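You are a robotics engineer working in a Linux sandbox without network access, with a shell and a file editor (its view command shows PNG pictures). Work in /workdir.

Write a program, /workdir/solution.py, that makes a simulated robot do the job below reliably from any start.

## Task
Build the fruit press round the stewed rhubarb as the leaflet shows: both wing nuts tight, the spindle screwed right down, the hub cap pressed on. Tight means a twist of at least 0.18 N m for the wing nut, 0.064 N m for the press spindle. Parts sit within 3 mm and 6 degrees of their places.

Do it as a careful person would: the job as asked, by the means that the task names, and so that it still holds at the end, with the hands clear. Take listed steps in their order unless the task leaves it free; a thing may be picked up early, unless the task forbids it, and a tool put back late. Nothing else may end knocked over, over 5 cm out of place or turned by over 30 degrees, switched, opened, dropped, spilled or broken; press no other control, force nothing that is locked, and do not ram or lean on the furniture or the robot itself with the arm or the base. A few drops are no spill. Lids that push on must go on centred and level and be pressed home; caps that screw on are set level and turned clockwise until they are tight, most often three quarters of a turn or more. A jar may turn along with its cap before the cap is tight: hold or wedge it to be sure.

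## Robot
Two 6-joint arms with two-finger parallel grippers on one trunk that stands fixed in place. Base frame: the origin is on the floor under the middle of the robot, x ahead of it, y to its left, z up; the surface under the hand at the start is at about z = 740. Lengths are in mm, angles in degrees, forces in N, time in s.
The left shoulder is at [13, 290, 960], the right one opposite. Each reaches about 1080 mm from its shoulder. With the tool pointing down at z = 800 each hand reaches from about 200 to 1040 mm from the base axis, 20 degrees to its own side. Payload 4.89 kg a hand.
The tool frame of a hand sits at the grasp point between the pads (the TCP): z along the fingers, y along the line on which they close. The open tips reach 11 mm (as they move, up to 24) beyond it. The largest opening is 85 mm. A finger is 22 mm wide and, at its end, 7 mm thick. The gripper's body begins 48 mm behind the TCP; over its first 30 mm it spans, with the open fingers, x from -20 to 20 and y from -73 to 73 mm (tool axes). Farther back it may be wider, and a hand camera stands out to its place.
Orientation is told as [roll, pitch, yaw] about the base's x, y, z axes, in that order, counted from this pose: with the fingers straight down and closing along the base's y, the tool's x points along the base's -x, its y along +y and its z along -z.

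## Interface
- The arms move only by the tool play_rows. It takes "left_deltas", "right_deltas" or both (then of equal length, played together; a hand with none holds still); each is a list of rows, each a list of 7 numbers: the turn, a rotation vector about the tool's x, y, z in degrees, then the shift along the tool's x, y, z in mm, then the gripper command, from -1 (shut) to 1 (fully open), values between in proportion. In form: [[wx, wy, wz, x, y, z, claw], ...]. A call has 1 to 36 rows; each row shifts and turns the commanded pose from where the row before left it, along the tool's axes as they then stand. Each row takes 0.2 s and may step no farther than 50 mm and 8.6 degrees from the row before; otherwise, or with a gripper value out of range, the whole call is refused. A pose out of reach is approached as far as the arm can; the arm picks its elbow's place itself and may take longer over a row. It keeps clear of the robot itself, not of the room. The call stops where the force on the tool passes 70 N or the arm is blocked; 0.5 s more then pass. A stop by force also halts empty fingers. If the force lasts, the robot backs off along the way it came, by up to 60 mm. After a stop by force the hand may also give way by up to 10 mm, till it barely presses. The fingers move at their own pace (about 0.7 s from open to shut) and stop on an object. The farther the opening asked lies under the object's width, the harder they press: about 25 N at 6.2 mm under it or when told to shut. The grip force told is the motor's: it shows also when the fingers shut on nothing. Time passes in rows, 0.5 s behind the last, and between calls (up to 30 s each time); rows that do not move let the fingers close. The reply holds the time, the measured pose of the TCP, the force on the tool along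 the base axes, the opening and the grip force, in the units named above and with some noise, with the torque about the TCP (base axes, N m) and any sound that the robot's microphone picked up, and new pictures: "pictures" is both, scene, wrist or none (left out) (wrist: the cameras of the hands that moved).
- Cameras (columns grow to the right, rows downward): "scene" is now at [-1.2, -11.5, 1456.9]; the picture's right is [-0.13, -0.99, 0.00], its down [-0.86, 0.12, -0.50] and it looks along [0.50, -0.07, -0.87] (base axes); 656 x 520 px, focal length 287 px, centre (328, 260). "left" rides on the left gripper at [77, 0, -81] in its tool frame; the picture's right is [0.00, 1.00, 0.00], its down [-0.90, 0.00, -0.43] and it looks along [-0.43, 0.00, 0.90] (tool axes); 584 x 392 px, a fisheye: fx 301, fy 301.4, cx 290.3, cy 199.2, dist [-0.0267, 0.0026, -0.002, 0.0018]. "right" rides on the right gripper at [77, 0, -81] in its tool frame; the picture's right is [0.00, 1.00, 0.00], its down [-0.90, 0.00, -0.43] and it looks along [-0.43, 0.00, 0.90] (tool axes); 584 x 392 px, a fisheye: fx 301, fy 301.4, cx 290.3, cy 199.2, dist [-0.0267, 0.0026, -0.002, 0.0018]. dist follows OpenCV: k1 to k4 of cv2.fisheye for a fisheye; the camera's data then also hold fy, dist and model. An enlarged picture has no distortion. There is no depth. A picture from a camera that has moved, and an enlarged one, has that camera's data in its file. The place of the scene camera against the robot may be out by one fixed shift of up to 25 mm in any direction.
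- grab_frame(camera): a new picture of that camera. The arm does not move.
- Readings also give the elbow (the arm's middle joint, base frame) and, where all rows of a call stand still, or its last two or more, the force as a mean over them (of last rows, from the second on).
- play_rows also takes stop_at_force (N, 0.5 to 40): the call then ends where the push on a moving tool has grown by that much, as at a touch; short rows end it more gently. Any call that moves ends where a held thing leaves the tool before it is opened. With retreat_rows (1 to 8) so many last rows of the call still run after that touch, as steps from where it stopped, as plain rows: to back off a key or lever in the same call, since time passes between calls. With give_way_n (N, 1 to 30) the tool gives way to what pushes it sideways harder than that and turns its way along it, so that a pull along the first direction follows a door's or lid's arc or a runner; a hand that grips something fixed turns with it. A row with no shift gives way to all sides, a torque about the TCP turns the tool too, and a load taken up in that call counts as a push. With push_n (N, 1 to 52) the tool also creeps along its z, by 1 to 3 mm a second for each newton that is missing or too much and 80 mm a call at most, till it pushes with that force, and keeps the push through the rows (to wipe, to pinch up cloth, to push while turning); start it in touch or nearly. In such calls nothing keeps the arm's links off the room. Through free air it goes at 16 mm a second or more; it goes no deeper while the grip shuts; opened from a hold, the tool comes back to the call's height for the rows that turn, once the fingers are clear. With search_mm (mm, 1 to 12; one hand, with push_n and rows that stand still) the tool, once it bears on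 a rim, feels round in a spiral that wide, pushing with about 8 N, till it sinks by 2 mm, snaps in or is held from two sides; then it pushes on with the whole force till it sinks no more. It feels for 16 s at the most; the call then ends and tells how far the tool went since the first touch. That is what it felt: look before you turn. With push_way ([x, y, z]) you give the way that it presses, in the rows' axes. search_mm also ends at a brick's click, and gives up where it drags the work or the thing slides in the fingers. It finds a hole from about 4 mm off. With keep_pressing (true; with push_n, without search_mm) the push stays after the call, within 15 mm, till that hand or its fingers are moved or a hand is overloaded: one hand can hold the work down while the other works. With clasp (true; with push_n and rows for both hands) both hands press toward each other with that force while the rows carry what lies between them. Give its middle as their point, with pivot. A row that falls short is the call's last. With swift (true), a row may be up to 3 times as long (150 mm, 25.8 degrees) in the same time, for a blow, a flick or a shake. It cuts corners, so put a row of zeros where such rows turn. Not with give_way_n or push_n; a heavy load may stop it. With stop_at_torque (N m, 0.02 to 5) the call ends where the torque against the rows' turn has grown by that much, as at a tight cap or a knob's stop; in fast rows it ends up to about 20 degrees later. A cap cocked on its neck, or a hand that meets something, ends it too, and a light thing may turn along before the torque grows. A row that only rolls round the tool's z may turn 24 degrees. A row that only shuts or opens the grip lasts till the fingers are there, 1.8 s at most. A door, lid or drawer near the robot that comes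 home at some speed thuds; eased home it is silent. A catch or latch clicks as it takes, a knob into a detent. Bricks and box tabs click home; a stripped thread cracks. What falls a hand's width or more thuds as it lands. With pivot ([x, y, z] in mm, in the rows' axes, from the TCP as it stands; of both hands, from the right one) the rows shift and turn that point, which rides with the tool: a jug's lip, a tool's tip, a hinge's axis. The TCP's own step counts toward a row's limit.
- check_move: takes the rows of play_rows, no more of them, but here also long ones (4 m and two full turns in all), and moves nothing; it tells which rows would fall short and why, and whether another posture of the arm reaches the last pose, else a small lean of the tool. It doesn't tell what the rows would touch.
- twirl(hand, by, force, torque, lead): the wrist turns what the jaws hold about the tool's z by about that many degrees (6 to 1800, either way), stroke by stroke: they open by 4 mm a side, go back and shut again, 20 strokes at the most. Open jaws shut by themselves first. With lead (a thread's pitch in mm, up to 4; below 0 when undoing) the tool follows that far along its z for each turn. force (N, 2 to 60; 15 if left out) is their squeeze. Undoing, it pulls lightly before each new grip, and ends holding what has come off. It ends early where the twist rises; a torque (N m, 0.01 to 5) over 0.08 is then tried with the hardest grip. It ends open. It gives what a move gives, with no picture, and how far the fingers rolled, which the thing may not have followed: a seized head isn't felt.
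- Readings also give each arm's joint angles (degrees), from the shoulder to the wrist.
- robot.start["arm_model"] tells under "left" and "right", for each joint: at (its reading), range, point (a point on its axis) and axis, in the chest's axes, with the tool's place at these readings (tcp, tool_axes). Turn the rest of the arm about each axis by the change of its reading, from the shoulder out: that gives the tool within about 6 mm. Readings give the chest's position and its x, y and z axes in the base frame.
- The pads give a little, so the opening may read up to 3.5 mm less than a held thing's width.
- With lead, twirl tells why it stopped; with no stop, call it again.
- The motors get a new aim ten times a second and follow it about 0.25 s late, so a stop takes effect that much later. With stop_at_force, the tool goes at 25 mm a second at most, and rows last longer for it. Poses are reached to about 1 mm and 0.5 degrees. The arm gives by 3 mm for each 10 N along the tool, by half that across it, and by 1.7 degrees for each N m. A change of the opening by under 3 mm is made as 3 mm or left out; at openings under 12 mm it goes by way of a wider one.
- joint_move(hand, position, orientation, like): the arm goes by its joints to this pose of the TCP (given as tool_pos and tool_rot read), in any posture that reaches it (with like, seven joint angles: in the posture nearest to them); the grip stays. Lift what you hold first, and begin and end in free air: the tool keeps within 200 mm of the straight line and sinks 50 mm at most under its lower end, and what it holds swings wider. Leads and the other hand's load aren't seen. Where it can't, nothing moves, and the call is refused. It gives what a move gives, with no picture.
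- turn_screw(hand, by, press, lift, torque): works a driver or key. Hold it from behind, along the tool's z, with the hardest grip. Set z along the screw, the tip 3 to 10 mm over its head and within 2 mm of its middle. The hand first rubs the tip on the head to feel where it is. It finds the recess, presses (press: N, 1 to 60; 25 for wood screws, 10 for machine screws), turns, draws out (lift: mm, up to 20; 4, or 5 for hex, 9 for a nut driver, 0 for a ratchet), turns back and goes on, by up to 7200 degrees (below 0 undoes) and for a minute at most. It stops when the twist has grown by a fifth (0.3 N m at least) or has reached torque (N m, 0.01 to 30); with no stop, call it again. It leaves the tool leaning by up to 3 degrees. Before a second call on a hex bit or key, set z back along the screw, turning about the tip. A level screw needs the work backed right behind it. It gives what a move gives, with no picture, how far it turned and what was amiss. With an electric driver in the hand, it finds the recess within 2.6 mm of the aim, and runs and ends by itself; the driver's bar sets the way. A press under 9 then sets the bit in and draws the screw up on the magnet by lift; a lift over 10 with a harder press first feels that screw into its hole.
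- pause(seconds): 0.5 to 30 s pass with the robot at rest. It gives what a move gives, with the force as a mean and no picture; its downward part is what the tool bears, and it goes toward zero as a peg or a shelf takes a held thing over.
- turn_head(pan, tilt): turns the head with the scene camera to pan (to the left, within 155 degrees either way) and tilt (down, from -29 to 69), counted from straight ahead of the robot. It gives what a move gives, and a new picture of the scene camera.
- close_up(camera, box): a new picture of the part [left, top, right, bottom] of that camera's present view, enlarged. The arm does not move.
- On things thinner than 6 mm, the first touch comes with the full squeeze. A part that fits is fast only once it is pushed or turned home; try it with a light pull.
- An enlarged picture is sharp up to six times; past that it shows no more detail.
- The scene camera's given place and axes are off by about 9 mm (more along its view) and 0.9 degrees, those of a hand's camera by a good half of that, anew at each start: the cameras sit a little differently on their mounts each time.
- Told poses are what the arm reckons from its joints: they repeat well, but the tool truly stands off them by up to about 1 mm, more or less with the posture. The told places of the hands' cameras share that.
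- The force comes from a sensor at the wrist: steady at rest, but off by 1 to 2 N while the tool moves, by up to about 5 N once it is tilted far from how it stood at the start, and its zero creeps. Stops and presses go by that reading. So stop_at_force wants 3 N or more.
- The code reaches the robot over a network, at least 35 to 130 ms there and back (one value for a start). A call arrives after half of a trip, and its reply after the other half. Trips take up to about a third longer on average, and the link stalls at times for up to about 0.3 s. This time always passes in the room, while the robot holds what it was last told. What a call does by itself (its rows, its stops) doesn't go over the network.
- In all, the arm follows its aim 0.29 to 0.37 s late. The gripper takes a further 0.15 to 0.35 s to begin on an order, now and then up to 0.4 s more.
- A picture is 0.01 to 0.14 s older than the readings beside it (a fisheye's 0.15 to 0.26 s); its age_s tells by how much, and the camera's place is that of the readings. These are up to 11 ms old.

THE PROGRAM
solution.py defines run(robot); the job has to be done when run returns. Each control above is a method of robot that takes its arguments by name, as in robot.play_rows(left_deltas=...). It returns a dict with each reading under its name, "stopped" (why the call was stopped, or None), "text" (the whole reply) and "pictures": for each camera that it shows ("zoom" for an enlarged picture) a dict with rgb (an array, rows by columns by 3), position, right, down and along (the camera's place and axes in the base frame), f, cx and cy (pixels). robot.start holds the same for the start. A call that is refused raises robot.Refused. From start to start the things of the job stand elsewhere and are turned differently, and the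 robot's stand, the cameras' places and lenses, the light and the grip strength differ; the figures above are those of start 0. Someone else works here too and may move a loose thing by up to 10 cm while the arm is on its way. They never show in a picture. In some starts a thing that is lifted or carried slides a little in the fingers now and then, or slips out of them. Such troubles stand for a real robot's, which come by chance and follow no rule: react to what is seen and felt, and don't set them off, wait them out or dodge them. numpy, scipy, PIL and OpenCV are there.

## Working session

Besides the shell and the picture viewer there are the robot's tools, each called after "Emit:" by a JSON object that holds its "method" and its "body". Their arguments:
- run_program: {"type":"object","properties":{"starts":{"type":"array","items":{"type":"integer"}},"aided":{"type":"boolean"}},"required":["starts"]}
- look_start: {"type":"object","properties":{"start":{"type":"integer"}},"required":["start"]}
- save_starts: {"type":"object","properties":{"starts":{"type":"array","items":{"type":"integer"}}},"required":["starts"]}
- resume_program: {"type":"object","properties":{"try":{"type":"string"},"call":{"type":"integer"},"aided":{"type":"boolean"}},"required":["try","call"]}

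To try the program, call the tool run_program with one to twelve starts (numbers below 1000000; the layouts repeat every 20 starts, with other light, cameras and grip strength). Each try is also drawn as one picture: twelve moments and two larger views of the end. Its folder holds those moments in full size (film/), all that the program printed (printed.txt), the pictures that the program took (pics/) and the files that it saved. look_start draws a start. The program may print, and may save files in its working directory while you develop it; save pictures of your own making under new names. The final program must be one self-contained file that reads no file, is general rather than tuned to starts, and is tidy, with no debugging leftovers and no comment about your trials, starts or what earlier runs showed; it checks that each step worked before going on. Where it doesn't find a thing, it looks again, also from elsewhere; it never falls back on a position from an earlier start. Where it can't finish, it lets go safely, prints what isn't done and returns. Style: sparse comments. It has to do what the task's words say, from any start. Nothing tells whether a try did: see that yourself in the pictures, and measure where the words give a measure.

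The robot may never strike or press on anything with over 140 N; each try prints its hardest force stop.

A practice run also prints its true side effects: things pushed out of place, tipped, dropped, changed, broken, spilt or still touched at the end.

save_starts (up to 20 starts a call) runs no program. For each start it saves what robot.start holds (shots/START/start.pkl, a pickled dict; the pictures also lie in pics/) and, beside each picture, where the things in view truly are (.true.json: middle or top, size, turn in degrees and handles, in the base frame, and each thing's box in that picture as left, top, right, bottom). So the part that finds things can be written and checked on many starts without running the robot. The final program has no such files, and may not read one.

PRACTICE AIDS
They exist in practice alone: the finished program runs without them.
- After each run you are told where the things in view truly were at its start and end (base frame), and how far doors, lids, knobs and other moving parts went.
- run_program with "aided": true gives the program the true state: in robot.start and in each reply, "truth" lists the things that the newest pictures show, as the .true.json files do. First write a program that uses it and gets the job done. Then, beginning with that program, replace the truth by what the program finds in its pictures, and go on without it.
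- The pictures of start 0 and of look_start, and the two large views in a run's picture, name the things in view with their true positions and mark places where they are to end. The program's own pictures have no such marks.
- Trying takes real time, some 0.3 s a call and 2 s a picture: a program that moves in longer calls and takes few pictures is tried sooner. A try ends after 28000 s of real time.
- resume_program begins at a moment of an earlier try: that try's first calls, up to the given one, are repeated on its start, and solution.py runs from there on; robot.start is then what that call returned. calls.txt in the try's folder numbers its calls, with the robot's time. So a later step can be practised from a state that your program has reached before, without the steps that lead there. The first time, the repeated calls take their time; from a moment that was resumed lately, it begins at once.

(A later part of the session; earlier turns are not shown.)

```bash
cd /workdir && cat src/10_geometry.py src/15_arm.py src/90_debug.py; cat build.py
```

```text
"""Builds the fruit press of the leaflet with two arms and their hand cameras."""
import collections
import functools
import itertools

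import cv2
import numpy as np
from scipy.spatial.transform import Rotation

X, Y, UP = np.eye(3)
DOWN = np.diag([-1.0, 1.0, -1.0])


# ---------------------------------------------------------------- geometry

def rot(axis, degrees):
    axis = np.eye(3)['xyz'.index(axis)] if isinstance(axis, str) else unit(axis)
    x, y, z = axis
    k = np.array([[0, -z, y], [z, 0, -x], [-y, x, 0]])
    a = np.radians(degrees)
    return np.eye(3) + np.sin(a) * k + (1 - np.cos(a)) * k @ k


def unit(v):
    v = np.asarray(v, float)
    return v / np.maximum(np.linalg.norm(v, axis=-1, keepdims=True), 1e-12)


def pose(p=(0, 0, 0), R=None):
    T = np.eye(4)
    T[:3, 3] = p
    if R is not None:
        T[:3, :3] = R
    return T


def flat(x, y, z, yaw=0.0):
    return pose((x, y, z), rot('z', yaw))


def inv(T):
    return pose(-T[:3, :3].T @ T[:3, 3], T[:3, :3].T)


def apply(T, P):
    return np.asarray(P, float) @ T[:3, :3].T + T[:3, 3]


def spread(T, P):
    """The points as each of the poses (n, 4, 4) carries them."""
    return P @ T[:, :3, :3].transpose(0, 2, 1) + T[:, None, :3, 3]


def shifted(T, d):
    T = np.array(T, float)
    T[..., :3, 3] += d
    return T


def backed(T, distance):
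    return T @ pose((0, 0, -distance))


def apart(A, B):
    """The distance and the angle between two poses."""
    cosine = (np.trace(A[:3, :3].T @ B[:3, :3]) - 1) / 2
    return np.linalg.norm(A[:3, 3] - B[:3, 3]), np.degrees(np.arccos(np.clip(cosine, -1, 1)))


def turned(T, degrees, centre, axis='z'):
    R = rot(axis, degrees)
    return pose(centre + R @ (T[:3, 3] - centre), R @ T[:3, :3])


def rotvec(R):
    return Rotation.from_matrix(R).as_rotvec(degrees=True)


def from_rotvec(v):
    return rot(v, np.linalg.norm(v)) if np.any(v) else np.eye(3)


def angle_between(a, b):
    return np.degrees(np.arccos(np.clip(unit(a) @ unit(b), -1, 1)))


def wrap(a, period=360.0):
    return (a + period / 2) % period - period / 2


def heading(v):
    return np.degrees(np.arctan2(v[1], v[0]))


def yaw_of(T):
    return heading(T[:3, 0])


def tilt_of(T):
    return angle_between(T[:3, 2], UP)


def lies(T):
    return T[2, 2] < 0.9


def line_samples(a, b, spacing):
    length = np.linalg.norm(b - a)
    n = max(1, int(round(length / spacing)))
    inset = min(0.3, 1.0 / length)
    s = inset + (1 - 2 * inset) * (np.arange(n) + 0.5) / n
    return a + s[:, None] * (b - a), np.tile((b - a) / length, (n, 1))


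class Prism:
    """A convex polygon (anticlockwise, in x and y) drawn out from z0 to z1."""

    def __init__(self, polygon, z0, z1, at=None, drawn=True):
        at = np.eye(4) if at is None else at
        polygon = np.asarray(polygon, float)
        n = len(polygon)
        self.corners = apply(at, np.vstack([np.c_[polygon, np.full(n, z)] for z in (z0, z1)]))
        side = np.roll(polygon, -1, 0) - polygon
        normals = np.vstack([unit(np.c_[side[:, 1], -side[:, 0], np.zeros(n)]), -UP, UP])
        self.normals = normals @ at[:3, :3].T
        self.offsets = np.sum(self.normals * self.corners[list(range(n)) + [0, n]], 1)
        self.lines = [line for i in range(n) for line in (
            (i, (i + 1) % n, i, n), (n + i, n + (i + 1) % n, i, n + 1), (i, n + i, i, (i - 1) % n))]
        self.drawn = drawn

    def distance(self, P):
        return (P @ self.normals.T - self.offsets).max(-1)

    def crossed(self, P, eye):
        height = P @ self.normals.T - self.offsets + 0.2
        rate = (eye - P) @ self.normals.T
        t = -height / np.where(np.abs(rate) < 1e-9, 1e-9, rate)
        return np.where(rate < 0, t, 0).max(1).clip(0) < np.where(rate >= 0, t, 1).min(1).clip(None, 1)

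    def edges(self, eye, spacing):
        facing = self.normals @ eye > self.offsets
        for a, b, f, g in self.lines:
            sharp = self.normals[f] @ self.normals[g] < 0.5
            if facing[f] != facing[g] or (facing[f] and sharp):
                yield line_samples(self.corners[a], self.corners[b], spacing)


def box(x, y, z0, z1, at=None, drawn=True):
    return Prism([(x[0], y[0]), (x[1], y[0]), (x[1], y[1]), (x[0], y[1])], z0, z1, at, drawn)


class Tube:
    """A cylinder along z, with or without a bore; marks are further (radius, z) circles on it."""

    def __init__(self, radius, z0, z1, bore=0.0, xy=(0, 0), marks=(), drawn=True):
        self.radius, self.bore, self.z0, self.z1 = radius, bore, z0, z1
        self.origin = np.array([*xy, 0.0])
        self.circles = [(r, z) for r in (radius, bore) if r for z in (z0, z1)] + list(marks)
        a = np.arange(16) * np.pi / 8
        ring = radius * np.c_[np.cos(a), np.sin(a)]
        self.corners = np.vstack([np.c_[ring, np.full(16, z)] for z in (z0, z1)]) + self.origin
        self.drawn = drawn

    def distance(self, P):
        r = np.linalg.norm((P - self.origin)[..., :2], axis=-1)
        across = np.maximum(r - self.radius, self.bore - r if self.bore else -np.inf)
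        along = np.maximum(self.z0 - P[..., 2], P[..., 2] - self.z1)
        return np.hypot(across.clip(0), along.clip(0)) + np.maximum(across, along).clip(None, 0)

    def crossed(self, P, eye):
        ray, P = eye - P, P - self.origin
        a = np.sum(ray[:, :2] ** 2, 1) + 1e-9
        b = np.sum(ray[:, :2] * P[:, :2], 1) / a

        def within(radius):
            half = np.sqrt((b * b - (np.sum(P[:, :2] ** 2, 1) - radius ** 2) / a).clip(0))
            return -b - half, -b + half

        rise = np.where(np.abs(ray[:, 2]) < 1e-9, 1e-9, ray[:, 2])
        ends = np.sort([(self.z0 + 0.2 - P[:, 2]) / rise, (self.z1 - 0.2 - P[:, 2]) / rise], 0)
        enter, leave = within(self.radius - 0.2)
        enter, leave = np.maximum(enter, ends[0]).clip(0), np.minimum(leave, ends[1]).clip(None, 1)
        if not self.bore:
            return enter < leave
        hollow = within(self.bore + 0.2)
        return (enter < leave) & ((enter < hollow[0]) | (leave > hollow[1]))

    def edges(self, eye, spacing):
        for radius, z in self.circles:
            yield circle_samples(self.origin + z * UP, radius, spacing)
        eye = eye - self.origin
        reach = np.hypot(eye[0], eye[1])
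        if reach > self.radius + 1 and self.z1 - self.z0 > 3:
            for sign in (-1, 1):
                a = np.arctan2(eye[1], eye[0]) + sign * np.arccos(self.radius / reach)
                foot = self.origin + self.radius * np.array([np.cos(a), np.sin(a), 0])
                yield line_samples(foot + self.z0 * UP, foot + self.z1 * UP, spacing)


class Ring(Tube):
    """A torus round z."""

    def __init__(self, radius, z, girth):
        super().__init__(radius + 0.7 * girth, z - 0.7 * girth, z + 0.7 * girth, radius - 0.7 * girth)
        self.core, self.girth = (z * UP, radius), girth
        self.corners = Tube(radius + girth, max(0, z - girth), z + girth).corners

    def edges(self, eye, spacing):
        P, tangent = circle_samples(*self.core, spacing)
        aside = self.girth * unit(np.cross(tangent, eye - P))
        return [(P + aside, tangent), (P - aside, tangent)]


def circle_samples(centre, radius, spacing):
    n = max(16, int(2 * np.pi * radius / spacing))
    a = 2 * np.pi * np.arange(n) / n
    c, s, o = np.cos(a), np.sin(a), np.zeros(n)
    return centre + radius * np.c_[c, s, o], np.c_[-s, c, o]


class Shape:
    """Solids, and circles (x, y, z, radius) that show on them."""

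    def __init__(self, solids, circles=(), spacing=1.5):
        self.solids, self.circles, self.spacing = solids, circles, spacing
        self.corners = np.vstack([s.corners for s in solids])
        self.middle = (self.corners.min(0) + self.corners.max(0)) / 2
        self.reach = np.linalg.norm(self.corners - self.middle, axis=1).max()

    def filling(self, step):
        spans = [np.arange(a + step / 2, b, step) for a, b in zip(self.corners.min(0), self.corners.max(0))]
        P = np.stack(np.meshgrid(*spans), -1).reshape(-1, 3)
        return P[self.distance(P) < 0] if len(P) else P

    def cloud(self):
        return np.vstack([self.corners, self.filling(max(4.0, self.reach / 10))])

    def inside(self):
        return self.filling(max(1.5, self.reach / 25))

    def distance(self, P):
        return np.min([s.distance(P) for s in self.solids], 0)

    def hides(self, P, eye):
        ray = unit(eye - P)
        near = np.linalg.norm(np.cross(self.middle - P, ray), axis=1) < self.reach
        hidden = np.zeros(len(P), bool)
        if near.any():
            hidden[near] = np.any([s.crossed(P[near], eye) for s in self.solids], 0)
        return hidden

    def edges(self, eye):
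        """Points and tangents of the edges that an eye sees."""
        found = [e for s in self.solids if s.drawn for e in s.edges(eye, self.spacing)]
        found += [circle_samples(np.array(c[:3], float), c[3], self.spacing) for c in self.circles]
        P, tangent = np.vstack([e[0] for e in found]), np.vstack([e[1] for e in found])
        seen = ~self.hides(P, eye)
        return P[seen], tangent[seen]


# ---------------------------------------------------------------- the arms' build

SIDE = {'left': 1, 'right': -1}
LENS = np.array([77.0, 0.0, -81.0])
GAZE = np.array([-0.4307, 0.0, 0.9024])
UPPER_ARM, FOREARM, WRIST_OFFSET, WRIST_LINK, TOOL_LENGTH = 425.0, 392.0, 134.0, 100.0, 242.0
JOINT_RANGE = np.array([[-170, 170], [-95, 112], [15, 156], [-66, 273], [30, 150], [-170, 170]])


def arm_base(hand):
    return np.array([60.0, 420.0 * SIDE[hand], 960.0])


def elbow_room(P):
    """How far points lie from the nearer of the arms' upright axes."""
    return np.min([np.linalg.norm((P - arm_base(hand))[..., :2], axis=-1) for hand in SIDE], 0)


def solve_arm(hand, T):
    """Joint angles and link points for tool poses (n, 4, 4); nan where they are out of reach."""
    s, base = SIDE[hand], arm_base(hand)
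    x, z = T[:, :3, 0], T[:, :3, 2]
    wrist = T[:, :3, 3] - TOOL_LENGTH * z
    d = wrist - base
    with np.errstate(invalid='ignore'):
        pan = np.arctan2(d[:, 1], d[:, 0]) + s * np.arcsin(WRIST_OFFSET / np.hypot(d[:, 0], d[:, 1]))
        ahead = np.c_[np.cos(pan), np.sin(pan), 0 * pan]
        across = np.c_[-np.sin(pan), np.cos(pan), 0 * pan]
        link = unit(np.cross(z, across))
        knuckle = wrist - WRIST_LINK * link
        out, up = np.sum((knuckle - base) * ahead, 1), knuckle[:, 2] - base[2]
        bend = np.arccos((out ** 2 + up ** 2 - UPPER_ARM ** 2 - FOREARM ** 2) / (2 * UPPER_ARM * FOREARM))
    lift = np.arctan2(out, up) - np.arctan2(FOREARM * np.sin(bend), UPPER_ARM + FOREARM * np.cos(bend))
    droop = np.arctan2(-link[:, 2], np.sum(link * ahead, 1))
    sway = np.pi / 2 + s * np.arcsin(np.sum(z * across, 1).clip(-1, 1))
    roll = -s * np.arctan2(np.sum(np.cross(-link, x) * z, 1), -np.sum(link * x, 1))
    q = np.degrees(np.c_[-s * pan, lift, bend, lift + bend - droop, sway, roll])
    elbow = base + UPPER_ARM * (np.sin(lift)[:, None] * ahead + np.cos(lift)[:, None] * UP)
    inward = -s * WRIST_OFFSET * across
    points = dict(shoulder=base + inward, upper_elbow=elbow + inward, elbow=elbow,
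                  forearm_end=knuckle - inward, knuckle=knuckle, wrist=wrist)
    return q, points


def tool_pose(hand, q):
    """The tool's pose at these joint angles."""
    s = SIDE[hand]
    droop, pan = q[1] + q[2] - q[3], rot('z', -s * q[0])
    wrist = (UPPER_ARM * rot('y', q[1])[:, 2] + FOREARM * rot('y', q[1] + q[2])[:, 2]
             + WRIST_LINK * rot('y', droop)[:, 0] - (0, s * WRIST_OFFSET, 0))
    R = pan @ rot('y', droop) @ rot('x', s * (q[4] - 90)) @ rot('z', s * q[5]) @ DOWN
    return pose(arm_base(hand) + pan @ wrist + TOOL_LENGTH * R[:, 2], R)


def segment_distance(P, a, b):
    ab = b - a
    t = (np.sum((P - a) * ab, -1) / np.sum(ab * ab, -1)).clip(0, 1)
    return np.linalg.norm(P - a - t[..., None] * ab, axis=-1)


def within_reach(hand, T, slack=0.0):
    """Which of the tool poses the arm takes without meeting a joint's end or its own upper arm."""
    q, points = solve_arm(hand, T)
    fine = np.all((q >= JOINT_RANGE[:, 0] - slack) & (q <= JOINT_RANGE[:, 1] + slack), 1)
    for P, room in ((points['wrist'], 235), (T[:, :3, 3], 170), (T[:, :3, 3] + T[:, :3, :3] @ LENS, 125)):
        fine &= segment_distance(P, points['shoulder'], points['upper_elbow']) > room - 3 * slack
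    return fine


@functools.lru_cache(None)
def hand_spheres(opening):
    """The gripper and its camera as spheres (x, y, z, radius) in the tool's frame."""
    y, z = opening / 2, reach_of_tips(opening)
    knuckle = np.array([52 + opening / 12, -65 - opening / 3.5])
    finger = [(x, y + 3.5, z - back, 3.5) for x in (-7.5, 0, 7.5) for back in (3.5, 9, 15, 22, 30)]
    finger += [(x, y + out, z - 0.5, 0.5) for x in (-10.5, 10.5) for out in (0.5, 6.5)]
    finger += [(x, y + out, z - back, 4.5) for x in (-3, 3) for out, back in ((8, 17), (10.5, 22), (11.5, 28))]
    finger += [(x, y + out, z - back, 8) for x in (-6, 6) for out, back in ((7, 33), (15, 43), (24, 52))]
    finger += [(x, *point, 14) for x in (-8, 8) for point in (knuckle, (knuckle + (y + 20, z - 56)) / 2)]
    body = [(0, side, -67, 21) for side in (-20, 0, 20)] + [(0, 0, -back, 43) for back in (100, 130, 160)]
    body += [(-45, side, -back, 24) for side in (-15, 15) for back in (95, 120)]
    body += [(55, 0, -100, 22), (84, -10, -88, 22), (84, 10, -88, 22)]
    return np.array(finger + [(x, -y, z, r) for x, y, z, r in finger] + body)


def arm_spheres(hand, T, opening):
    """Middles (n, m, 3) and radii of spheres that cover the hand, the wrist and the forearm."""
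    local, p = hand_spheres(round(opening)), solve_arm(hand, T)[1]
    links = [(p['wrist'] + 45 * T[:, :3, 2], 48), (p['wrist'], 62), ((p['wrist'] + p['knuckle']) / 2, 50),
             (p['knuckle'], 62), ((p['knuckle'] + p['forearm_end']) / 2, 50), (p['forearm_end'], 62)]
    links += [(p['forearm_end'] + share * (p['elbow'] - p['forearm_end']), 55) for share in (0.2, 0.4, 0.6)]
    middles = np.concatenate([spread(T, local[:, :3]), np.stack([P for P, _ in links], 1)], 1)
    return middles, np.r_[local[:, 3], [radius for _, radius in links]]


# ---------------------------------------------------------------- DEBUG (development builds only)
import time, pickle, traceback, base64, os
np.set_printoptions(precision=1, suppress=True, linewidth=200)
LOG = open('log.txt', 'w')
DBG = dict(t=0, calls=0, job=None, shots=[], t0=time.time())
def log(*a): print('%7.1f %4d' % (DBG['t'], DBG['calls']), *a, file=LOG, flush=True)
def ps(T):
    return '%s tilt %.1f yaw %.1f' % (T[:3, 3], tilt_of(T), yaw_of(T))
class Spy:
    def __init__(s, robot): s.r = robot; s.start = robot.start; s.Refused = robot.Refused
    def __getattr__(s, name):
        f = getattr(s.r, name)
        def call(**kw):
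            r = f(**kw); DBG['calls'] += 1; DBG['t'] = r.get('time', DBG['t']) or DBG['t']; DBG['reply'] = r
            if name == 'check_move' and 'short' in r['text']: log('   check:', r['text'][:200])
            if name in ('play_rows', 'pause'):
                h = DBG['job'].arm.hand if name == 'pause' else [k for k in kw if k.endswith('_deltas')][0][:-7]
                opts = {k: v for k, v in kw.items() if not k.endswith('_deltas')}
                extra = [l[:220] for l in r['text'].split('\n') if l.strip() and not l.startswith(('time', 'left_', 'right_', 'chest', 'head pan', 'left joints', 'right joints', 'stops so far'))]
                if opts or r['stopped'] or extra or VERBOSE:
                    log('     .', h[0], len(kw.get(h + '_deltas', [])), opts, r[h + '_tool_pos'], r[h + '_tool_rot'], 'F', r[h + '_ft_force'], 'T', r[h + '_torque'], 'gap', r[h + '_finger_gap'], r[h + '_gripper_force'], ('STOP ' + r['stopped'][:150]) if r['stopped'] else '', [e for e in extra if not (r['stopped'] and r['stopped'][:30] in e)] or '')
            return r
        return call
VERBOSE = True
def wrap_method(cls, name, before=None, after=None):
    f = getattr(cls, name)
    def g(self, *a, **k):
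        c = before(self, *a, **k) if before else None
        try: r = f(self, *a, **k)
        except Trouble as e:
            if not getattr(e, 'logged', 0): log('TROUBLE in', name, ':', e); e.logged = 1
            raise
        if after: after(self, r, c, *a, **k)
        return r
    setattr(cls, name, g)
def draw(view, items, tag):
    im = view.rgb[..., ::-1].copy()
    for shape, T in items:
        for u in view.outline(shape, T)[1]: cv2.circle(im, (int(round(u[0] * 8)), int(round(u[1] * 8))), 6, (0, 255, 0), -1, cv2.LINE_AA, 3)
    cv2.putText(im, '%d %s' % (view.call, tag), (4, 18), 0, .6, (0, 255, 255), 2)
    cv2.imwrite('o%04d_%s.jpg' % (view.call, tag.split()[0]), im, [cv2.IMWRITE_JPEG_QUALITY, 85])
def keep(self, view, c, *a, **k):
    view.call = DBG['calls']; DBG['shots'].append(view); DBG['shots'] = DBG['shots'][-8:]
    job = DBG['job']
    pickle.dump(dict(rgb=view.rgb, tool=view.tool, mount=view.mount.copy(), in_tool=view.in_tool, f=view.f, centre=view.centre, gap=self.gap, hand=self.hand, hold=self.hold if self.held else None,
                     held=self.held and self.held.kind.name, things=[(t.kind.name, t.T, t.fitted) for t in self.bench.things], mat=self.bench.mat.T, base=self.base, done=job.done), open('v%04d.pkl' % view.call, 'wb')) if SAVE_VIEWS else None
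SAVE_VIEWS = True
wrap_method(Arm, 'look', after=keep)
wrap_method(Bench, 'identify', after=lambda s, r, c, *a: DBG.update(share=r[0]))
wrap_method(Arm, 'hubs', lambda s: log('- HUBS'))
def after_inspect(self, ok, T0, thing):
    share = DBG['share']
    log('inspect', thing.kind.name, '%.2f' % share, ps(thing.T), 'moved %.1f %.1f' % apart(T0, thing.T), 'miss %.1f %.1f %.1f' % STEPS[self.done].miss(thing.T, self.arm.base), 'roll %.0f' % np.degrees(np.arcsin(thing.T[2, 0])))
    for v in DBG['shots'][-2:]: draw(v, [(thing.shape, thing.T)], 'inspect %.2f' % share)
wrap_method(Job, 'inspect', lambda s, t: t.T, after_inspect)
_ll = Job.last_look
def last_look(self, thing):
    T0 = thing.T
    try: _ll(self, thing)
    finally:
        v = DBG['shots'][-1]; sh = support([v], thing.shape, thing.T); log('last look %.2f' % sh, ps(thing.T), 'moved %.1f %.1f' % apart(T0, thing.T)); draw(v, [(thing.shape, thing.T)], 'last %.2f' % sh)
Job.last_look = last_look
def after_hold(self, r, H0):
    a = self.arm; v = DBG['shots'][-1]; sh = support([v], a.held.shape, a.tool @ a.hold); m = a.held.shape.middle
    log('hold %.2f' % sh, 'shift', apply(a.hold, m) - apply(H0, m), 'turn', rotvec(a.hold[:3, :3] @ H0[:3, :3].T), 'gap', a.gap); draw(v, [(a.held.shape, a.tool @ a.hold)], 'hold %.2f' % sh)
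wrap_method(Job, 'check_hold', lambda s: s.arm.hold, after_hold)
def after_survey(self, r, c):
    for t in self.bench.things:
        if not t.fitted: log('  found', t.kind.name, t.middle, 'tilt %.0f yaw %.0f' % (tilt_of(t.T), yaw_of(t.T)))
    for v in among(DBG['shots'][-6:], []): draw(v, [(t.shape, t.T) for t in self.bench.things + [self.bench.mat]], 'survey')
wrap_method(Job, 'survey', lambda s: log('SURVEY'), after_survey)
def after_cal(self, r, c, arm):
    log('calibrated', arm.hand, ps(arm.base), 'mount', apply(arm.mount, LENS) - LENS, rotvec(arm.mount[:3, :3]), ['%.2f' % support([v], BASE.shape, arm.base) for v in DBG['shots'][-5:]])
    for v in DBG['shots'][-5:]: draw(v, [(BASE.shape, arm.base)], 'cal')
wrap_method(Job, 'calibrate_camera', after=after_cal)
def state(job):
    ts = lambda L: [(t.kind.name, t.T, t.fitted) for t in L]
    return dict(things=ts(job.bench.things), room=[t.T for t in job.bench.room], mat=job.bench.mat.T, done=job.done, hand=job.arm.hand, surveys=job.surveys,
                arms={h: (a.mount, a.base, a.aim, a.opening, a.camera.in_tool, a.camera.f, a.camera.centre, a.camera.dist) for h, a in job.arms.items()})
def before_step(self, step):
    log('=== STEP', self.done, step.kind.name, 'wall %.0f cpu %.0f' % (time.time() - DBG['t0'], time.process_time()))
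    pickle.dump(dict(state(self), calls=DBG['calls']), open('state%02d.pkl' % self.done, 'wb'))
    if self.done >= STOP_AT: raise SystemExit
wrap_method(Job, 'fit_part', before_step)
wrap_method(Job, 'press_level', after=lambda s, r, c, t: r and log('- pressed level', ps(t.T), 'roll %.0f' % np.degrees(np.arcsin(t.T[2, 0]))))
for n in ('nudge', 'pick', 'put', 'lower', 'start_thread', 'take_for_turning', 'screw_down', 'tighten', 'press_home', 'recover', 'set_down'):
    wrap_method(Job, n, lambda s, *a, n=n, **k: log('-', n, s.arm.hand))
_plans = plans
def plans(arms, thing, step, ranks):
    for arm, g in _plans(arms, thing, step, ranks):
        log('plan', arm.hand, 'pinch', g.pinch.middle, 'facing', g.facing, 'lean', g.lean, 'depth', g.depth, 'aside', g.aside, thing.kind.name, ps(g.at(thing.T))); yield arm, g
STOP_AT = 99
RESUME = None
_Job_init = Job.__init__
def job_init(self, robot):
    DBG['job'] = self
    if RESUME: robot.start = dict(robot.start, pictures={h: robot.r.grab_frame(camera=h)['pictures'][h] for h in SIDE})
    _Job_init(self, robot)
    if not RESUME: return
    S = pickle.loads(base64.b64decode(RESUME)); b = self.bench; kinds = {k.name: k for k in [*KIT, BASE]}; DBG['calls'] = S['calls'] + 2
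    for name, T, fitted in S['things']: b.things.append(Thing(kinds[name], T)); b.things[-1].fitted = fitted
    self.furnish(b.things.pop(0).T, S['mat'], S['room'][1]); b.things.insert(0, b.things.pop()); b.unseen = []
    self.done, self.arm, self.surveys = S['done'], self.arms[S['hand']], S['surveys']
    for h, (m, base, aim, op, it, f, c, d) in S['arms'].items():
        a = self.arms[h]; a.mount[:] = m; a.base, a.aim, a.opening = base, aim, op
    self.build = self.assemble
Job.__init__ = job_init
_run = run
def run(robot):
    try: _run(Spy(robot))
    except SystemExit: pass
    except Exception: log(traceback.format_exc()); print(traceback.format_exc()[-600:])
    log('END done', DBG['job'].done, 'wall %.0f cpu %.0f' % (time.time() - DBG['t0'], time.process_time()))
_fit_part = Job.fit_part
def fit_part(self, step):
    try: _fit_part(self, step)
    except Trouble as e:
        if step.kind is not NUT or self.arm.held: raise
        log('SKIPPED', e); print('skipped', step.kind.name, e)
Job.fit_part = fit_part
"""python3 build.py [final] | [stop=N] [resume=runs/xxx/stateNN.pkl] [extra=file.py]"""
import sys,glob,base64,pickle
a=dict(x.split('=') for x in sys.argv[1:] if '=' in x)
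files=sorted(glob.glob('/workdir/src/[0-8]*.py'))
s=''.join(open(f).read() for f in files)
if 'final' not in sys.argv:
    s+=open('/workdir/src/90_debug.py').read()
    if 'stop' in a: s+='STOP_AT = %s\n'%a['stop']
    if 'noviews' in sys.argv: s+='SAVE_VIEWS = False\n'
    if 'resume' in a:
        raw=open(a['resume'],'rb').read(); s+='RESUME = %r\n'%base64.b64encode(raw); print('resume at call',pickle.loads(raw)['calls'])
    if 'extra' in a: s+=open(a['extra']).read()
open('/workdir/solution.py','w').write(s); print(len(s.split('\n')),'lines')
```

```bash
cd /workdir && cat t_log.py t_tight.py t_survey.py t_cand.py; python3 t_log.py 019 | cut -c1-220 | head -150
```

```text
import sys,glob,re,collections
import numpy as np
st=collections.defaultdict(list)
for d in sorted(glob.glob('runs/%s_start*'%sys.argv[1]),key=lambda d:int(d.split('start')[1])):
    L=open(d+'/log.txt').read().split('\n'); step=''; out=[]; last=None
    for l in L:
        b=l[13:]
        if b.startswith('=== STEP'): step=' '.join(b.split(' wall')[0].split()[2:]); name=' '.join(step.split()[1:])
        elif 'TROUBLE' in b or b.startswith('SURVEY') and step or 'limit' in b or 'Traceback' in l:
            m='[%s] %s'%(step,b.replace('TROUBLE in ','')[:70] if 'limit' not in b else 'FORCE LIMIT')
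            if last and last[0]==m: last[1]+=1
            else: last=[m,1,l[8:12].strip()]; out.append(last)
        for key in ('inspect','last look','hold'):
            if b.startswith(key): st[key,name].append(float(re.search(r' (\d\.\d\d) ',b).group(1)))
    print(d.split('start')[1],L[-2][:8].strip(),L[-2][13:],'|','; '.join('%s@%s%s'%(m,c,' x%d'%n if n>1 else '') for m,n,c in out[:9]))
if 'stats' in sys.argv:
    for k,v in sorted(st.items()): print(k,len(v),np.percentile(v,[0,10,50,100]).round(2))
import sys,glob,re
for d in sorted(glob.glob('runs/%s_start*'%sys.argv[1]),key=lambda d:int(d.split('start')[1])):
    L=open(d+'/log.txt').read().split('\n'); on=False; out=[]; step=''; strokes=0
    for l in L:
        b=l[13:]
        if b.startswith('=== STEP'): step=b.split()[2]; strokes=0
        if b.startswith('- take_for'): strokes+=1
        if b.startswith('- tighten'): on=True; out.append('\n   s%s n%d:'%(step,strokes)); y0=None; continue
        if on:
            m=re.search(r'\. r (\d+) .*?\} \[(.*?)\] \[(.*?)\] F \[(.*?)\] T \[(.*?)\] gap (\S+) (\S+)',b)
            if not m or float(m.group(6))>45: on=False; out.append('g%s'%g); continue
            g=m.group(7); yaw=float(m.group(3).split(',')[2]); tz=float(m.group(5).split(',')[2]); y0=yaw if y0 is None else y0
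            out.append(('|%.0f°:%.0f'%((y0-yaw+180)%360-180,tz*100)) if m.group(1)=='1' else '%.0f'%(tz*100))
    print(d.split('start')[1],' '.join(out)[:1500])
"""python3 t_survey.py runglob [verbose kinds]: redo the survey offline and compare with truth"""
from mock import *
KINDS={k.name:k for k in [*KIT,BASE]}
def load_view(f,mount=None):
    d=pickle.load(open(f,'rb')); F=d['tool']@d['in_tool']
    v=View(dict(rgb=d['rgb'],right=F[:3,0],down=F[:3,1],along=F[:3,2],position=F[:3,3],f=d['f'][0],cx=d['centre'][0]+.5,cy=d['centre'][1]+.5),d['tool'],d['mount'],[(fingers(round(d['gap'])),d['tool'])]); v.d=d; v.call=int(f[-8:-4]); return v
def bench_of(S):
    j=Job.__new__(Job); j.bench=Bench(); j.furnish(S['things'][0][1],S['mat'],S['room'][1]); return j.bench
def judge(s,things):
    tr=truth(s); bad=[]
    for k,n in KIT.items():
        got=[t for t in things if t.kind is k]
        if len(got)<n: bad.append('%s missing'%k.name)
        for t in got:
            c=[np.linalg.norm(t.middle-x['centre']) for x in tr if NAME[x['name']] is k]
            if c and min(c)>8: bad.append('%s off %.0f at %s'%(k.name,min(c),t.middle.round()))
    return bad
if __name__=='__main__':
  for d in sorted(glob.glob('runs/%s'%sys.argv[1])):
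    s=int(d.split('start')[1]); S=pickle.load(open(d+'/state00.pkl','rb')); b=bench_of(S); t0=time.time()
    views=[load_view(f.replace('/o0','/v0').replace('_survey.jpg','.pkl')) for f in sorted(glob.glob(d+'/o*_survey.jpg'))[:6]]
    ad=b.detect; tr=truth(s); marg=[]
    def adopt(views,kind,*a):
        found=ad(views,kind,*a); C=[x['centre'] for x in tr if NAME[x['name']] is kind] or ([np.add(x['centre'],(0,0,-5)) for x in tr if 'washer' in x['name']] if kind is REST else [apply(found[0][1],kind.shape.middle)])
        dist=[min(np.linalg.norm(apply(T,kind.shape.middle)-c) for c in C) for _,T in found]
        good=[max([sc for sc,T in found if np.linalg.norm(apply(T,kind.shape.middle)-c)<9],default=0) for c in C]; false=max([sc for (sc,_),e in zip(found,dist) if e>25],default=0)
        if min(good)<1.6*false or min(good)<0.3: marg.append('%s %.2f/%.2f'%(kind.name.split()[-1],min(good),false))
        if kind.name.split()[-1] in sys.argv[2:]: print('   ',kind.name,[('%.2f'%sc,apply(T,kind.shape.middle).round().tolist(),round(tilt_of(T)),round(e)) for (sc,T),e in list(zip(found,dist))[:7]])
        return found
    b.detect=adopt; b.take_stock(views)
    print(s,judge(s,b.things),marg,'%.0fs'%(time.time()-t0),flush=True)
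    S['things']=[(t.kind.name,t.T,t.fitted) for t in b.things]; S['mat']=b.mat.T; os.makedirs('states',exist_ok=True); pickle.dump(S,open('states/%d.pkl'%(s%20),'wb'))
    if 'draw' in sys.argv: sheet([overlay(v,[(t.shape,t.T) for t in b.things]) for v in among(views,[])],'pics/s%d.png'%s,3,584)
"""t_cand.py kindword RUNDIR... : crops of the best candidates of a kind (given the stored other things)"""
from t_survey import *
kind=[k for k in KIT if k.name.split()[-1]==sys.argv[1]][0]; tiles=[]
for d in sys.argv[2:]:
    d='runs/'+d; s=int(d.split('start')[1]); S=pickle.load(open(d+'/state00.pkl','rb')); b=bench_of(S); b.unseen=[]; b.mat.T=flat(*b.mat.T[:2,3],749,yaw_of(b.mat.T))
    views=[load_view(f.replace('/o0','/v0').replace('_survey.jpg','.pkl')) for f in sorted(glob.glob(d+'/o*_survey.jpg'))[:6]]
    order=list(KIT)
    for n,T,_ in S['things'][1:]:
        if order.index(KINDS[n])<order.index(kind): b.things.append(Thing(KINDS[n],T))
    corners = apply(b.mat.T, MAT.shape.corners)[:, :2]; low, high = corners.min(0) - (60, 130), corners.max(0) + (90, 100)
    t0=time.time(); found=b.detect(among(views,b.obstacles()),kind,low,high,2); C=[x['centre'] for x in truth(s) if NAME[x['name']] is kind]; seen=[]
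    for sc,T in found:
        p=apply(T,kind.shape.middle)
        if any(np.linalg.norm(p-q)<14 for q,_ in seen) or len(seen)>=4: continue
        e=min(np.linalg.norm(p-c) for c in C); vs=(sharpest(views,p) or views)[:3]; seen.append((p,'%s%.2f/%.2f'%('*' if e<9 else '',sc,support(vs,kind.shape,T))))
        for v in (vs*2)[:2]:
            u=v.project(p); im=cv2.getRectSubPix(v.rgb,(60,60),tuple(map(float,u))); im=cv2.resize((im*1.5).clip(0,255).astype(np.uint8),(150,150),interpolation=cv2.INTER_CUBIC)[...,::-1].copy()
            for q in v.outline(kind.shape,T)[1][::3]: cv2.circle(im,tuple(int(x) for x in (q-u)*2.5+75),0,(0,255,0))
            cv2.putText(im,'%d %s'%(s,seen[-1][1]),(2,12),0,.45,(0,255,255),1); tiles.append(im)
    while len(tiles)%8: tiles.append(np.zeros_like(tiles[0]))
    print(s,[x for _,x in seen],'%.0fs'%(time.time()-t0),flush=True)
cv2.imwrite('pics/m.png',np.vstack([np.hstack(tiles[i:i+8]) for i in range(0,len(tiles),8)]))
101 1859.1 END done 17 wall 4309 cpu 224 | 
102 1894.1 END done 17 wall 4149 cpu 273 | [12 wing nut] pick : the fingers missed the wing nut@478
104 1857.8 END done 17 wall 4165 cpu 221 | [0 juice pan] pick : the juice pan has moved@90
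106 3977.5 END done 8 wall 6569 cpu 2016 | [8 spacer collar] SURVEY@336 x2; [8 spacer collar] pick : the spacer collar has moved@396; [8 spacer collar] SURVEY@402 x3; [8 spacer collar] pick : the spacer collar has moved@
107 1091.2 END done 14 wall 2561 cpu 321 | [12 wing nut] pick : the fingers missed the wing nut@479; [13 wing nut] inspect : the left arm has no way out@650 x19; [13 wing nut] fit_part : the left arm has no way out@650; 
109 93.5 END done 0 wall 128 cpu 6 | [] survey : there is no place to look from@55
110 1770.9 END done 17 wall 4070 cpu 229 | [13 wing nut] lower : the part slipped out@711
111 1986.2 END done 17 wall 4477 cpu 298 | [13 wing nut] pick : the fingers missed the wing nut@732; [13 wing nut] pick : stopped in row 4 (right hand): the held thing left the tool; th@789
112 1880.0 END done 17 wall 4064 cpu 252 | [13 wing nut] pick : the fingers missed the wing nut@669; [15 hand wheel] put : stopped in row 5 (right hand): the held thing left the tool; the@974
114 1950.6 END done 17 wall 4422 cpu 248 | [12 wing nut] pick : the fingers missed the wing nut@514 x2
116 1742.0 END done 17 wall 3861 cpu 255 | [7 spacer collar] SURVEY@307
119 2098.9 END done 17 wall 4893 cpu 270 | [9 cross beam] lower : the cross beam does not go down@385
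```

```bash
cd /workdir && python3 t_tight.py 019 | cut -c1-250 | head -80
```

```text
101 
   s12 n11: -6 |2°:11 3 |5°:13 6 |9°:10 4 |12°:6 2 |15°:2 -2 |18°:-3 -8 |21°:-7 -9 |24°:5 1 |26°:17 9 |29°:19 13 |32°:23 16 |35°:27 11 |38°:31 16 |41°:34 25 |44°:45 29 |47°:51 31 g40.5 
   s13 n11: -3 |3°:15 12 |6°:14 7 |9°:8 6 |12°:7 -3 |15°:2 -7 |18°:-2 -11 |21°:-4 -12 |24°:10 7 |27°:18 10 |30°:21 13 |32°:23 12 |36°:30 22 |38°:32 21 |41°:38 31 |44°:48 31 g41.1 
   s14 n2: -1 |3°:0 -1 |6°:-2 -3 |9°:-1 -1 |12°:-1 -1 |15°:0 0 |18°:2 1 |21°:0 -1 |24°:1 1 |27°:1 1 |30°:1 0 |33°:1 1 |36°:3 3 |39°:2 1 |42°:2 1 |45°:0 0 |48°:0 0 |51°:1 1 |54°:1 0 |57°:2 2 |60°:1 2 |63°:1 1 |66°:1 1 |69°:1 1 |72°:2 2 |75°:2 2 |78°:1
   s14 n5: -6 |3°:4 3 |6°:7 5 |9°:8 8 |12°:9 8 |15°:10 9 |18°:12 10 |21°:10 8 |23°:38 38 |24°:-1 -3 g0.1
102 
   s12 n11: g0.1 
   s13 n11: -13 |2°:15 8 |6°:18 12 |8°:22 19 |11°:25 8 |14°:31 13 |17°:37 28 |20°:43 23 |23°:49 37 |26°:51 39 g23.4 
   s14 n4: -7 |3°:8 7 |6°:8 8 |9°:11 10 |12°:11 9 |12°:1 -1 g0.0
104 
   s12 n11: -6 |2°:21 14 |6°:18 3 |9°:16 7 |12°:12 5 |15°:9 3 |18°:3 -2 |21°:1 -4 |24°:17 10 |26°:20 10 |29°:24 18 |32°:34 20 |35°:36 23 |38°:43 25 |41°:50 24 |44°:51 40 |47°:56 32 |50°:68 42 g39.6 
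   s13 n11: 1 |2°:28 11 |5°:28 14 |8°:19 16 |11°:19 0 |14°:15 6 |18°:12 -10 |21°:9 5 |24°:6 -11 |27°:2 -15 |29°:12 9 |32°:26 25 |35°:35 29 |38°:36 26 |41°:42 21 |44°:49 37 |47°:44 42 g39.9 
   s14 n4: -7 |3°:14 14 |6°:13 12 |9°:14 13 |9°:2 0 g0.0
106 
107 
   s12 n11: -2 |3°:16 9 |6°:19 8 |8°:24 15 |11°:28 14 |14°:33 18 |17°:35 26 |20°:42 35 |23°:49 34 g39.1
109 
110 
   s12 n11: -6 |2°:5 1 |6°:4 1 |9°:1 -4 |12°:-2 -5 |15°:-1 -4 |18°:8 6 |20°:12 8 |23°:14 7 |26°:19 9 |29°:23 19 |32°:27 21 |35°:32 23 |38°:37 27 |41°:40 29 |44°:49 32 g35.0 
   s13 n11: -5 |3°:22 15 |6°:25 17 |8°:27 18 |11°:28 24 |14°:35 22 |17°:39 29 |20°:44 35 |23°:51 29 g34.6 
   s14 n4: -5 |3°:10 10 |6°:11 11 |9°:11 11 |9°:1 0 g0.1
111 
   s12 n11: g0.1 
   s13 n11: -1 |2°:15 1 |6°:24 12 |9°:18 5 |12°:11 6 |15°:7 2 |18°:7 -9 |21°:3 -7 |24°:-2 -12 |26°:4 5 |29°:18 1 |32°:24 3 |36°:33 24 |38°:34 15 |41°:39 29 |44°:42 17 |47°:50 38 g40.6 
   s14 n4: -8 |2°:4 4 |6°:7 6 |9°:7 6 |11°:8 8 |12°:-3 -3 g0.1
112 
   s12 n11: -12 |2°:16 10 |6°:18 15 |8°:18 14 |11°:26 19 |14°:31 23 |17°:32 24 |20°:43 30 g30.9 
   s13 n11: -1 |3°:16 11 |6°:17 14 |8°:22 13 |11°:29 20 |14°:34 26 |17°:37 14 |20°:45 24 |23°:49 21 |26°:57 34 g30.6 
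   s14 n4: -8 |3°:10 9 |6°:12 11 |9°:11 10 |9°:0 -1 g0.2
114 
   s12 n11: -10 |2°:18 13 |6°:21 15 |8°:15 9 |12°:9 10 |15°:8 -1 |18°:3 2 |21°:-1 -5 |24°:4 -2 |26°:19 10 |29°:24 16 |32°:28 18 |35°:32 27 |38°:38 29 |41°:40 18 |44°:49 23 |47°:52 33 g42.2 
   s13 n11: 2 |3°:19 3 |6°:19 1 |9°:16 8 |12°:11 -8 |15°:6 -5 |18°:4 -9 |21°:-1 -6 |24°:4 -3 |27°:17 11 |30°:25 18 |32°:29 7 |35°:37 31 |38°:39 32 |41°:46 38 g41.7 
   s14 n4: 2 |3°:3 2 |6°:-1 -1 |9°:3 1 |12°:4 4 |15°:2 2 |18°:2 1 |21°:1 0 |24°:3 3 |27°:2 1 |30°:2 0 |33°:3 3 |36°:5 2 |39°:4 2 |42°:2 1 |45°:1 -1 |48°:0 -1 |51°:-1 -1 |54°:-1 -1 |57°:1 2 |60°:2 3 |63°:2 1 |66°:5 2 |69°:3 4 |72°:1 0 |75°:4 4 |78°:3 
   s14 n5: -3 |3°:11 10 |6°:10 9 |8°:13 10 |12°:11 10 |12°:0 1 g0.0
116 
   s12 n11: -6 |2°:15 9 |5°:22 12 |8°:23 14 |11°:26 17 |14°:33 22 |17°:38 29 |20°:46 37 |23°:51 33 g21.6 
   s13 n11: -5 |2°:15 11 |5°:21 16 |8°:29 21 |11°:34 20 |14°:38 23 |17°:44 33 |20°:47 36 |23°:49 50 g21.5 
   s14 n4: -5 |3°:12 9 |6°:13 12 |9°:15 13 |9°:3 -2 g0.0
119 
   s12 n11: -11 |2°:13 8 |5°:21 14 |8°:25 16 |11°:28 21 |14°:34 27 |17°:38 24 |20°:46 33 |23°:50 37 g25.2 
   s13 n11: -9 |3°:17 12 |6°:22 10 |8°:29 15 |12°:28 17 |14°:37 25 |17°:39 21 |20°:48 29 |23°:56 38 g25.5 
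   s14 n2: 0 |3°:1 1 |6°:0 -2 |9°:2 2 |12°:0 -1 |15°:2 1 |18°:1 0 |21°:0 -1 |24°:1 -1 |27°:2 0 |30°:1 1 |33°:2 -1 |36°:2 1 |39°:1 0 |42°:1 0 |45°:2 1 |48°:1 0 |51°:2 1 |54°:1 1 |57°:2 2 |60°:2 1 |63°:3 2 |66°:2 1 |69°:2 2 |72°:0 0 |75°:1 2 |78°:2 2 |
   s14 n4: -11 |3°:10 9 |6°:11 11 |9°:12 10 |9°:0 -3 g0.0
```

```bash
cd /workdir && grep -il crack runs/01[789]*/log.txt; cat runs/019*/log.txt | grep -o "\['[^]]*\]$" | sed 's/[0-9.]\+/N/g' | cut -c1-150 | sort | uniq -c | sort -rn | head -20; grep -n "=== STEP 15" runs/019_start101/log.txt; awk '/=== STEP 14/,/=== STEP 15/' runs/019_start101/log.txt | tail -32 | cut -c1-200
```

```text
     24 ['N', 'N', 'N', 'N', 'N']
      9 ['heard: snap']
      1 ['left hand out of reach, approached as far as the arm can: row N (row N: the arm would meet the other arm; short by N mm and N degrees)']
1046: 1742.7 1092 === STEP 15 hand wheel wall 4120 cpu 214
 1706.2 1060 - take_for_turning right
 1709.3 1061      . r 12 {} [439.8, -60.0, 964.1] [0.1, 0.3, 163.5] F [0.4, -1.5, -0.4] T [0.23, 0.07, 0.0] gap 41.9 0.2  
 1710.5 1062      . r 3 {} [439.9, -60.0, 964.0] [0.2, -0.2, 163.4] F [0.3, -1.2, -0.8] T [0.17, 0.06, 0.0] gap 41.9 0.1  
 1711.6 1063      . r 0 {'seconds': 0.5} [439.9, -60.0, 964.0] [0.2, -0.2, 163.4] F [0.5, -1.1, -0.6] T [0.15, 0.09, 0.0] gap 41.9 0.1  
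 1712.7 1064      . r 0 {'seconds': 0.5} [439.8, -60.0, 964.0] [0.2, -0.2, 163.4] F [0.1, -1.2, -0.6] T [0.18, 0.04, 0.0] gap 41.9 0.1  
 1714.2 1065      . r 1 {} [439.8, -60.0, 964.1] [0.2, -0.2, 163.4] F [0.2, -1.5, -0.6] T [0.19, 0.06, 0.0] gap 29.4 40.7  
 1715.0 1066      . r 1 {'push_n': 2, 'stop_at_torque': 0.06} [439.8, -60.1, 963.9] [0.2, -0.2, 150.5] F [0.2, -1.8, 1.8] T [0.2, 0.09, -0.02] gap 29.4 40.5  
 1717.2 1067      . r 36 {'push_n': 2, 'stop_at_torque': 0.06} [439.8, -60.1, 963.6] [0.2, -0.1, 122.4] F [0.4, -1.3, 0.0] T [0.22, 0.04, -0.06] gap 29.4 40.3 STOP stopped in row 6 (right hand): the t
 1717.2 1067 - tighten right
 1718.2 1068      . r 0 {'seconds': 0.5} [439.8, -60.1, 963.6] [0.2, -0.1, 122.4] F [0.3, -1.5, -0.4] T [0.24, 0.04, -0.06] gap 29.4 41.0  
 1719.1 1069      . r 1 {} [439.8, -60.1, 963.6] [0.2, -0.1, 119.7] F [0.1, -1.0, -0.4] T [0.15, 0.03, 0.04] gap 29.4 40.5  
 1720.2 1070      . r 0 {'seconds': 0.5} [439.8, -60.1, 963.6] [0.2, -0.1, 119.7] F [0.1, -1.1, -0.3] T [0.17, 0.04, 0.03] gap 29.4 41.2  
 1721.0 1071      . r 1 {} [439.8, -60.1, 963.6] [0.2, -0.1, 116.7] F [0.0, -1.5, -0.3] T [0.22, 0.01, 0.07] gap 29.4 40.4  
 1722.1 1072      . r 0 {'seconds': 0.5} [439.8, -60.1, 963.6] [0.2, -0.1, 116.7] F [0.0, -1.7, -0.1] T [0.25, 0.03, 0.05] gap 29.4 40.7  
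 1723.0 1073      . r 1 {} [439.8, -60.1, 963.6] [0.2, -0.1, 113.6] F [0.1, -1.6, -1.0] T [0.22, 0.03, 0.08] gap 29.4 40.5  
 1724.1 1074      . r 0 {'seconds': 0.5} [439.8, -60.1, 963.6] [0.2, -0.1, 113.5] F [0.1, -1.6, -1.1] T [0.23, 0.02, 0.08] gap 29.4 41.0  
 1724.9 1075      . r 1 {} [439.8, -60.2, 963.6] [0.2, -0.1, 110.8] F [0.2, -1.6, -0.6] T [0.21, 0.02, 0.09] gap 29.4 40.4  
 1726.0 1076      . r 0 {'seconds': 0.5} [439.8, -60.2, 963.6] [0.2, -0.1, 110.8] F [0.1, -1.3, -0.4] T [0.16, 0.02, 0.08] gap 29.4 40.8  
 1726.9 1077      . r 1 {} [439.8, -60.2, 963.6] [0.2, -0.1, 107.8] F [0.2, -1.7, -0.2] T [0.24, 0.04, 0.1] gap 29.4 40.8  
 1727.9 1078      . r 0 {'seconds': 0.5} [439.8, -60.2, 963.6] [0.2, -0.1, 107.7] F [0.3, -1.6, -0.3] T [0.24, 0.02, 0.09] gap 29.4 40.4  
 1728.8 1079      . r 1 {} [439.8, -60.2, 963.5] [0.2, -0.1, 104.7] F [0.4, -1.7, -0.6] T [0.24, 0.07, 0.12] gap 29.4 41.0  
 1729.9 1080      . r 0 {'seconds': 0.5} [439.8, -60.2, 963.5] [0.2, -0.1, 104.7] F [0.4, -1.8, -0.5] T [0.26, 0.06, 0.1] gap 29.4 41.2  
 1730.8 1081      . r 1 {} [439.8, -60.2, 963.5] [0.2, -0.1, 101.8] F [-0.1, -1.8, -0.3] T [0.24, -0.02, 0.1] gap 29.4 41.0  
 1731.8 1082      . r 0 {'seconds': 0.5} [439.8, -60.2, 963.5] [0.2, -0.1, 101.7] F [-0.2, -1.7, -0.4] T [0.22, -0.02, 0.08] gap 29.4 40.5  
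 1732.7 1083      . r 1 {} [439.8, -60.1, 963.5] [0.2, -0.2, 99.2] F [-0.3, -0.9, -0.6] T [0.19, -0.08, 0.38] gap 29.4 40.0  
 1733.8 1084      . r 0 {'seconds': 0.5} [439.8, -60.1, 963.5] [0.2, -0.2, 99.2] F [-0.4, -1.1, -0.5] T [0.22, -0.09, 0.38] gap 29.4 40.2  
 1735.0 1085      . r 1 {} [439.8, -60.1, 963.5] [0.2, -0.2, 98.7] F [-0.3, -1.2, -0.7] T [0.19, -0.05, -0.01] gap 41.9 0.0  
 1736.7 1086      . r 5 {} [439.8, -59.8, 1003.5] [0.2, -0.2, 98.7] F [0.3, -1.2, -1.3] T [0.18, 0.07, -0.03] gap 41.9 0.1  
 1739.7 1088      . r 10 {} [415.4, -35.4, 1042.8] [0.3, 25.5, 135.2] F [0.8, -1.5, 0.3] T [0.23, 0.13, 0.05] gap 85.1 0.1  
 1742.7 1091      . r 10 {} [456.1, -88.2, 1043.0] [0.1, -9.4, 120.1] F [-0.5, -1.1, -1.2] T [0.18, -0.04, -0.05] gap 85.1 0.0  
 1742.7 1092 inspect spindle 0.95 [439.8 -59.9 887.4] tilt 0.0 yaw -80.3 moved 1.3 0.3 miss 0.2 -16.8 0.0 roll -0
 1742.7 1092 === STEP 15 hand wheel wall 4120 cpu 214
```

```bash
cd /workdir && awk '/=== STEP 9/,/=== STEP 10/' runs/019_start119/log.txt | cut -c1-230 | head -70
```

```text
  625.1  361 === STEP 9 cross beam wall 1305 cpu 101
  630.5  363      . r 14 {} [550.1, -95.8, 936.6] [-0.1, 25.8, -90.2] F [1.2, -0.6, -0.2] T [0.06, 0.17, 0.09] gap 85.3 0.1  
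  634.8  366      . r 15 {} [478.6, -41.5, 924.2] [-0.1, -9.4, -15.3] F [0.9, 0.4, -1.0] T [-0.04, 0.08, -0.02] gap 85.3 0.0  
  634.8  367 inspect cross beam 0.97 [550.8 -60.5 747.9] tilt 1.1 yaw 90.0 moved 1.4 2.6 miss 160.3 -150.7 1.1 roll -0
  634.8  367 - pick right
  634.8  367 plan right pinch [ 0.  0. 11.] facing 1 lean 0 depth 7 aside 0 cross beam [550.6 -60.5 776. ] tilt 180.0 yaw 90.0
  639.7  369      . r 15 {} [550.3, -61.1, 859.7] [-0.3, 0.1, -90.2] F [0.9, 0.5, -0.2] T [-0.07, 0.16, 0.02] gap 42.1 0.1  
  641.7  370      . r 6 {} [550.8, -60.8, 800.4] [-0.2, 0.1, -90.1] F [0.6, 0.5, -0.1] T [-0.08, 0.09, 0.0] gap 42.1 0.0  
  641.7  371 last look 0.97 [550.5 -60.8 748.8] tilt 0.0 yaw 90.0 moved 0.3 0.0
  643.2  372      . r 3 {} [550.5, -60.6, 796.5] [0.3, 0.0, -90.1] F [0.9, 0.4, 0.0] T [-0.05, 0.13, -0.01] gap 42.1 0.1  
  645.2  373      . r 6 {'stop_at_force': 3.5} [550.4, -61.1, 776.2] [-0.3, 0.1, -90.1] F [0.6, 0.4, -0.1] T [-0.05, 0.08, 0.01] gap 42.1 0.0  
  647.2  374      . r 1 {} [549.9, -61.0, 776.3] [-0.4, 0.1, -90.1] F [-0.2, -0.2, 0.1] T [0.03, 0.06, 0.04] gap 33.8 25.9  
  649.1  375      . r 5 {} [550.1, -61.5, 801.2] [-0.4, 0.0, -90.1] F [0.6, 0.3, -4.8] T [-0.04, 0.08, -0.01] gap 33.8 26.1  
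  649.1  376 hold 0.98 shift [0.  0.4 0.1] turn [ 0.3 -0.  -0.1] gap 33.8
  649.1  376 - put right
  652.5  378      . r 10 {} [390.0, -60.8, 994.4] [-0.4, 0.1, -90.1] F [0.9, -0.1, -4.3] T [0.01, 0.14, 0.0] gap 33.8 25.6  
  654.3  379      . r 5 {} [390.3, -60.4, 974.1] [-0.4, 0.1, -90.1] F [0.5, 0.3, -4.3] T [-0.05, 0.08, 0.0] gap 33.8 25.4  
  654.3  380 hold 0.92 shift [-0.1 -0.   0. ] turn [-0.  -0.2 -0.1] gap 33.8
  654.3  380 - lower right
  656.1  381      . r 3 {} [390.6, -60.6, 966.8] [-0.4, 0.1, -90.1] F [0.3, 0.0, -4.1] T [-0.01, 0.06, 0.01] gap 33.8 25.6  
  657.5  382      . r 3 {} [389.3, -60.6, 962.3] [0.2, 0.5, -90.6] F [0.6, -0.2, -4.3] T [0.05, 0.09, 0.01] gap 33.8 26.0  
  660.1  383      . r 11 {'stop_at_force': 15} [389.7, -61.1, 937.7] [0.4, 0.5, -90.5] F [0.6, 0.2, -3.7] T [-0.03, -0.12, 0.08] gap 33.8 25.8 STOP stopped in row 10 (right hand): the force on the tool changed by as much as was as
  665.1  384      . r 2 {'push_n': 10, 'search_mm': 4, 'push_way': [-0.008726535498373935, -0.006980994472961184, 0.9999375546974743]} [389.7, -61.3, 937.7] [0.4, 0.9, -90.7] F [1.1, 1.1, -3.0] T [-0.05, 0.04, 0.02] gap 33.8 25.8 
  666.4  385      . r 5 {'stop_at_force': 15} [389.7, -61.2, 937.6] [0.4, 0.9, -90.6] F [0.3, 0.1, -2.2] T [0.02, 0.02, 0.08] gap 33.8 25.5 STOP stopped in row 4 (right hand): the force on the tool changed by as much as was asked;
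  666.4  385 TROUBLE in lower : the cross beam does not go down
  666.4  385 - recover right
  667.8  386      . r 6 {} [389.8, -61.9, 973.1] [0.5, 1.0, -90.7] F [0.8, 0.1, -0.7] T [-0.02, 0.13, -0.01] gap 0.0 20.7 STOP stopped in row 5 (right hand): the held thing left the tool; the commanded pose is now the measured one
  668.8  387      . r 1 {} [389.6, -61.9, 973.1] [0.4, 0.9, -90.7] F [0.8, 0.0, -0.9] T [0.0, 0.13, -0.01] gap 0.0 21.5  
  670.4  388      . r 1 {} [389.7, -61.9, 973.1] [0.4, 0.9, -90.7] F [0.6, 0.3, -0.8] T [-0.05, 0.08, -0.02] gap 41.0 0.0  
  674.1  390      . r 13 {} [365.4, -86.7, 1134.0] [0.0, 25.7, -134.9] F [2.1, -0.3, -1.0] T [0.05, 0.2, 0.1] gap 85.0 0.1  
  681.2  393      . r 29 {} [338.2, -114.1, 1121.9] [0.0, -9.5, 45.1] F [0.9, 0.0, -0.8] T [0.03, 0.1, 0.01] gap 85.0 0.0  
  681.2  394 inspect cross beam 0.86 [389.9 -60.6 897.2] tilt 0.4 yaw 90.0 moved 48.2 0.9 miss 0.5 -1.4 0.5 roll -0
  681.2  394 === STEP 10 washer wall 1439 cpu 106
```

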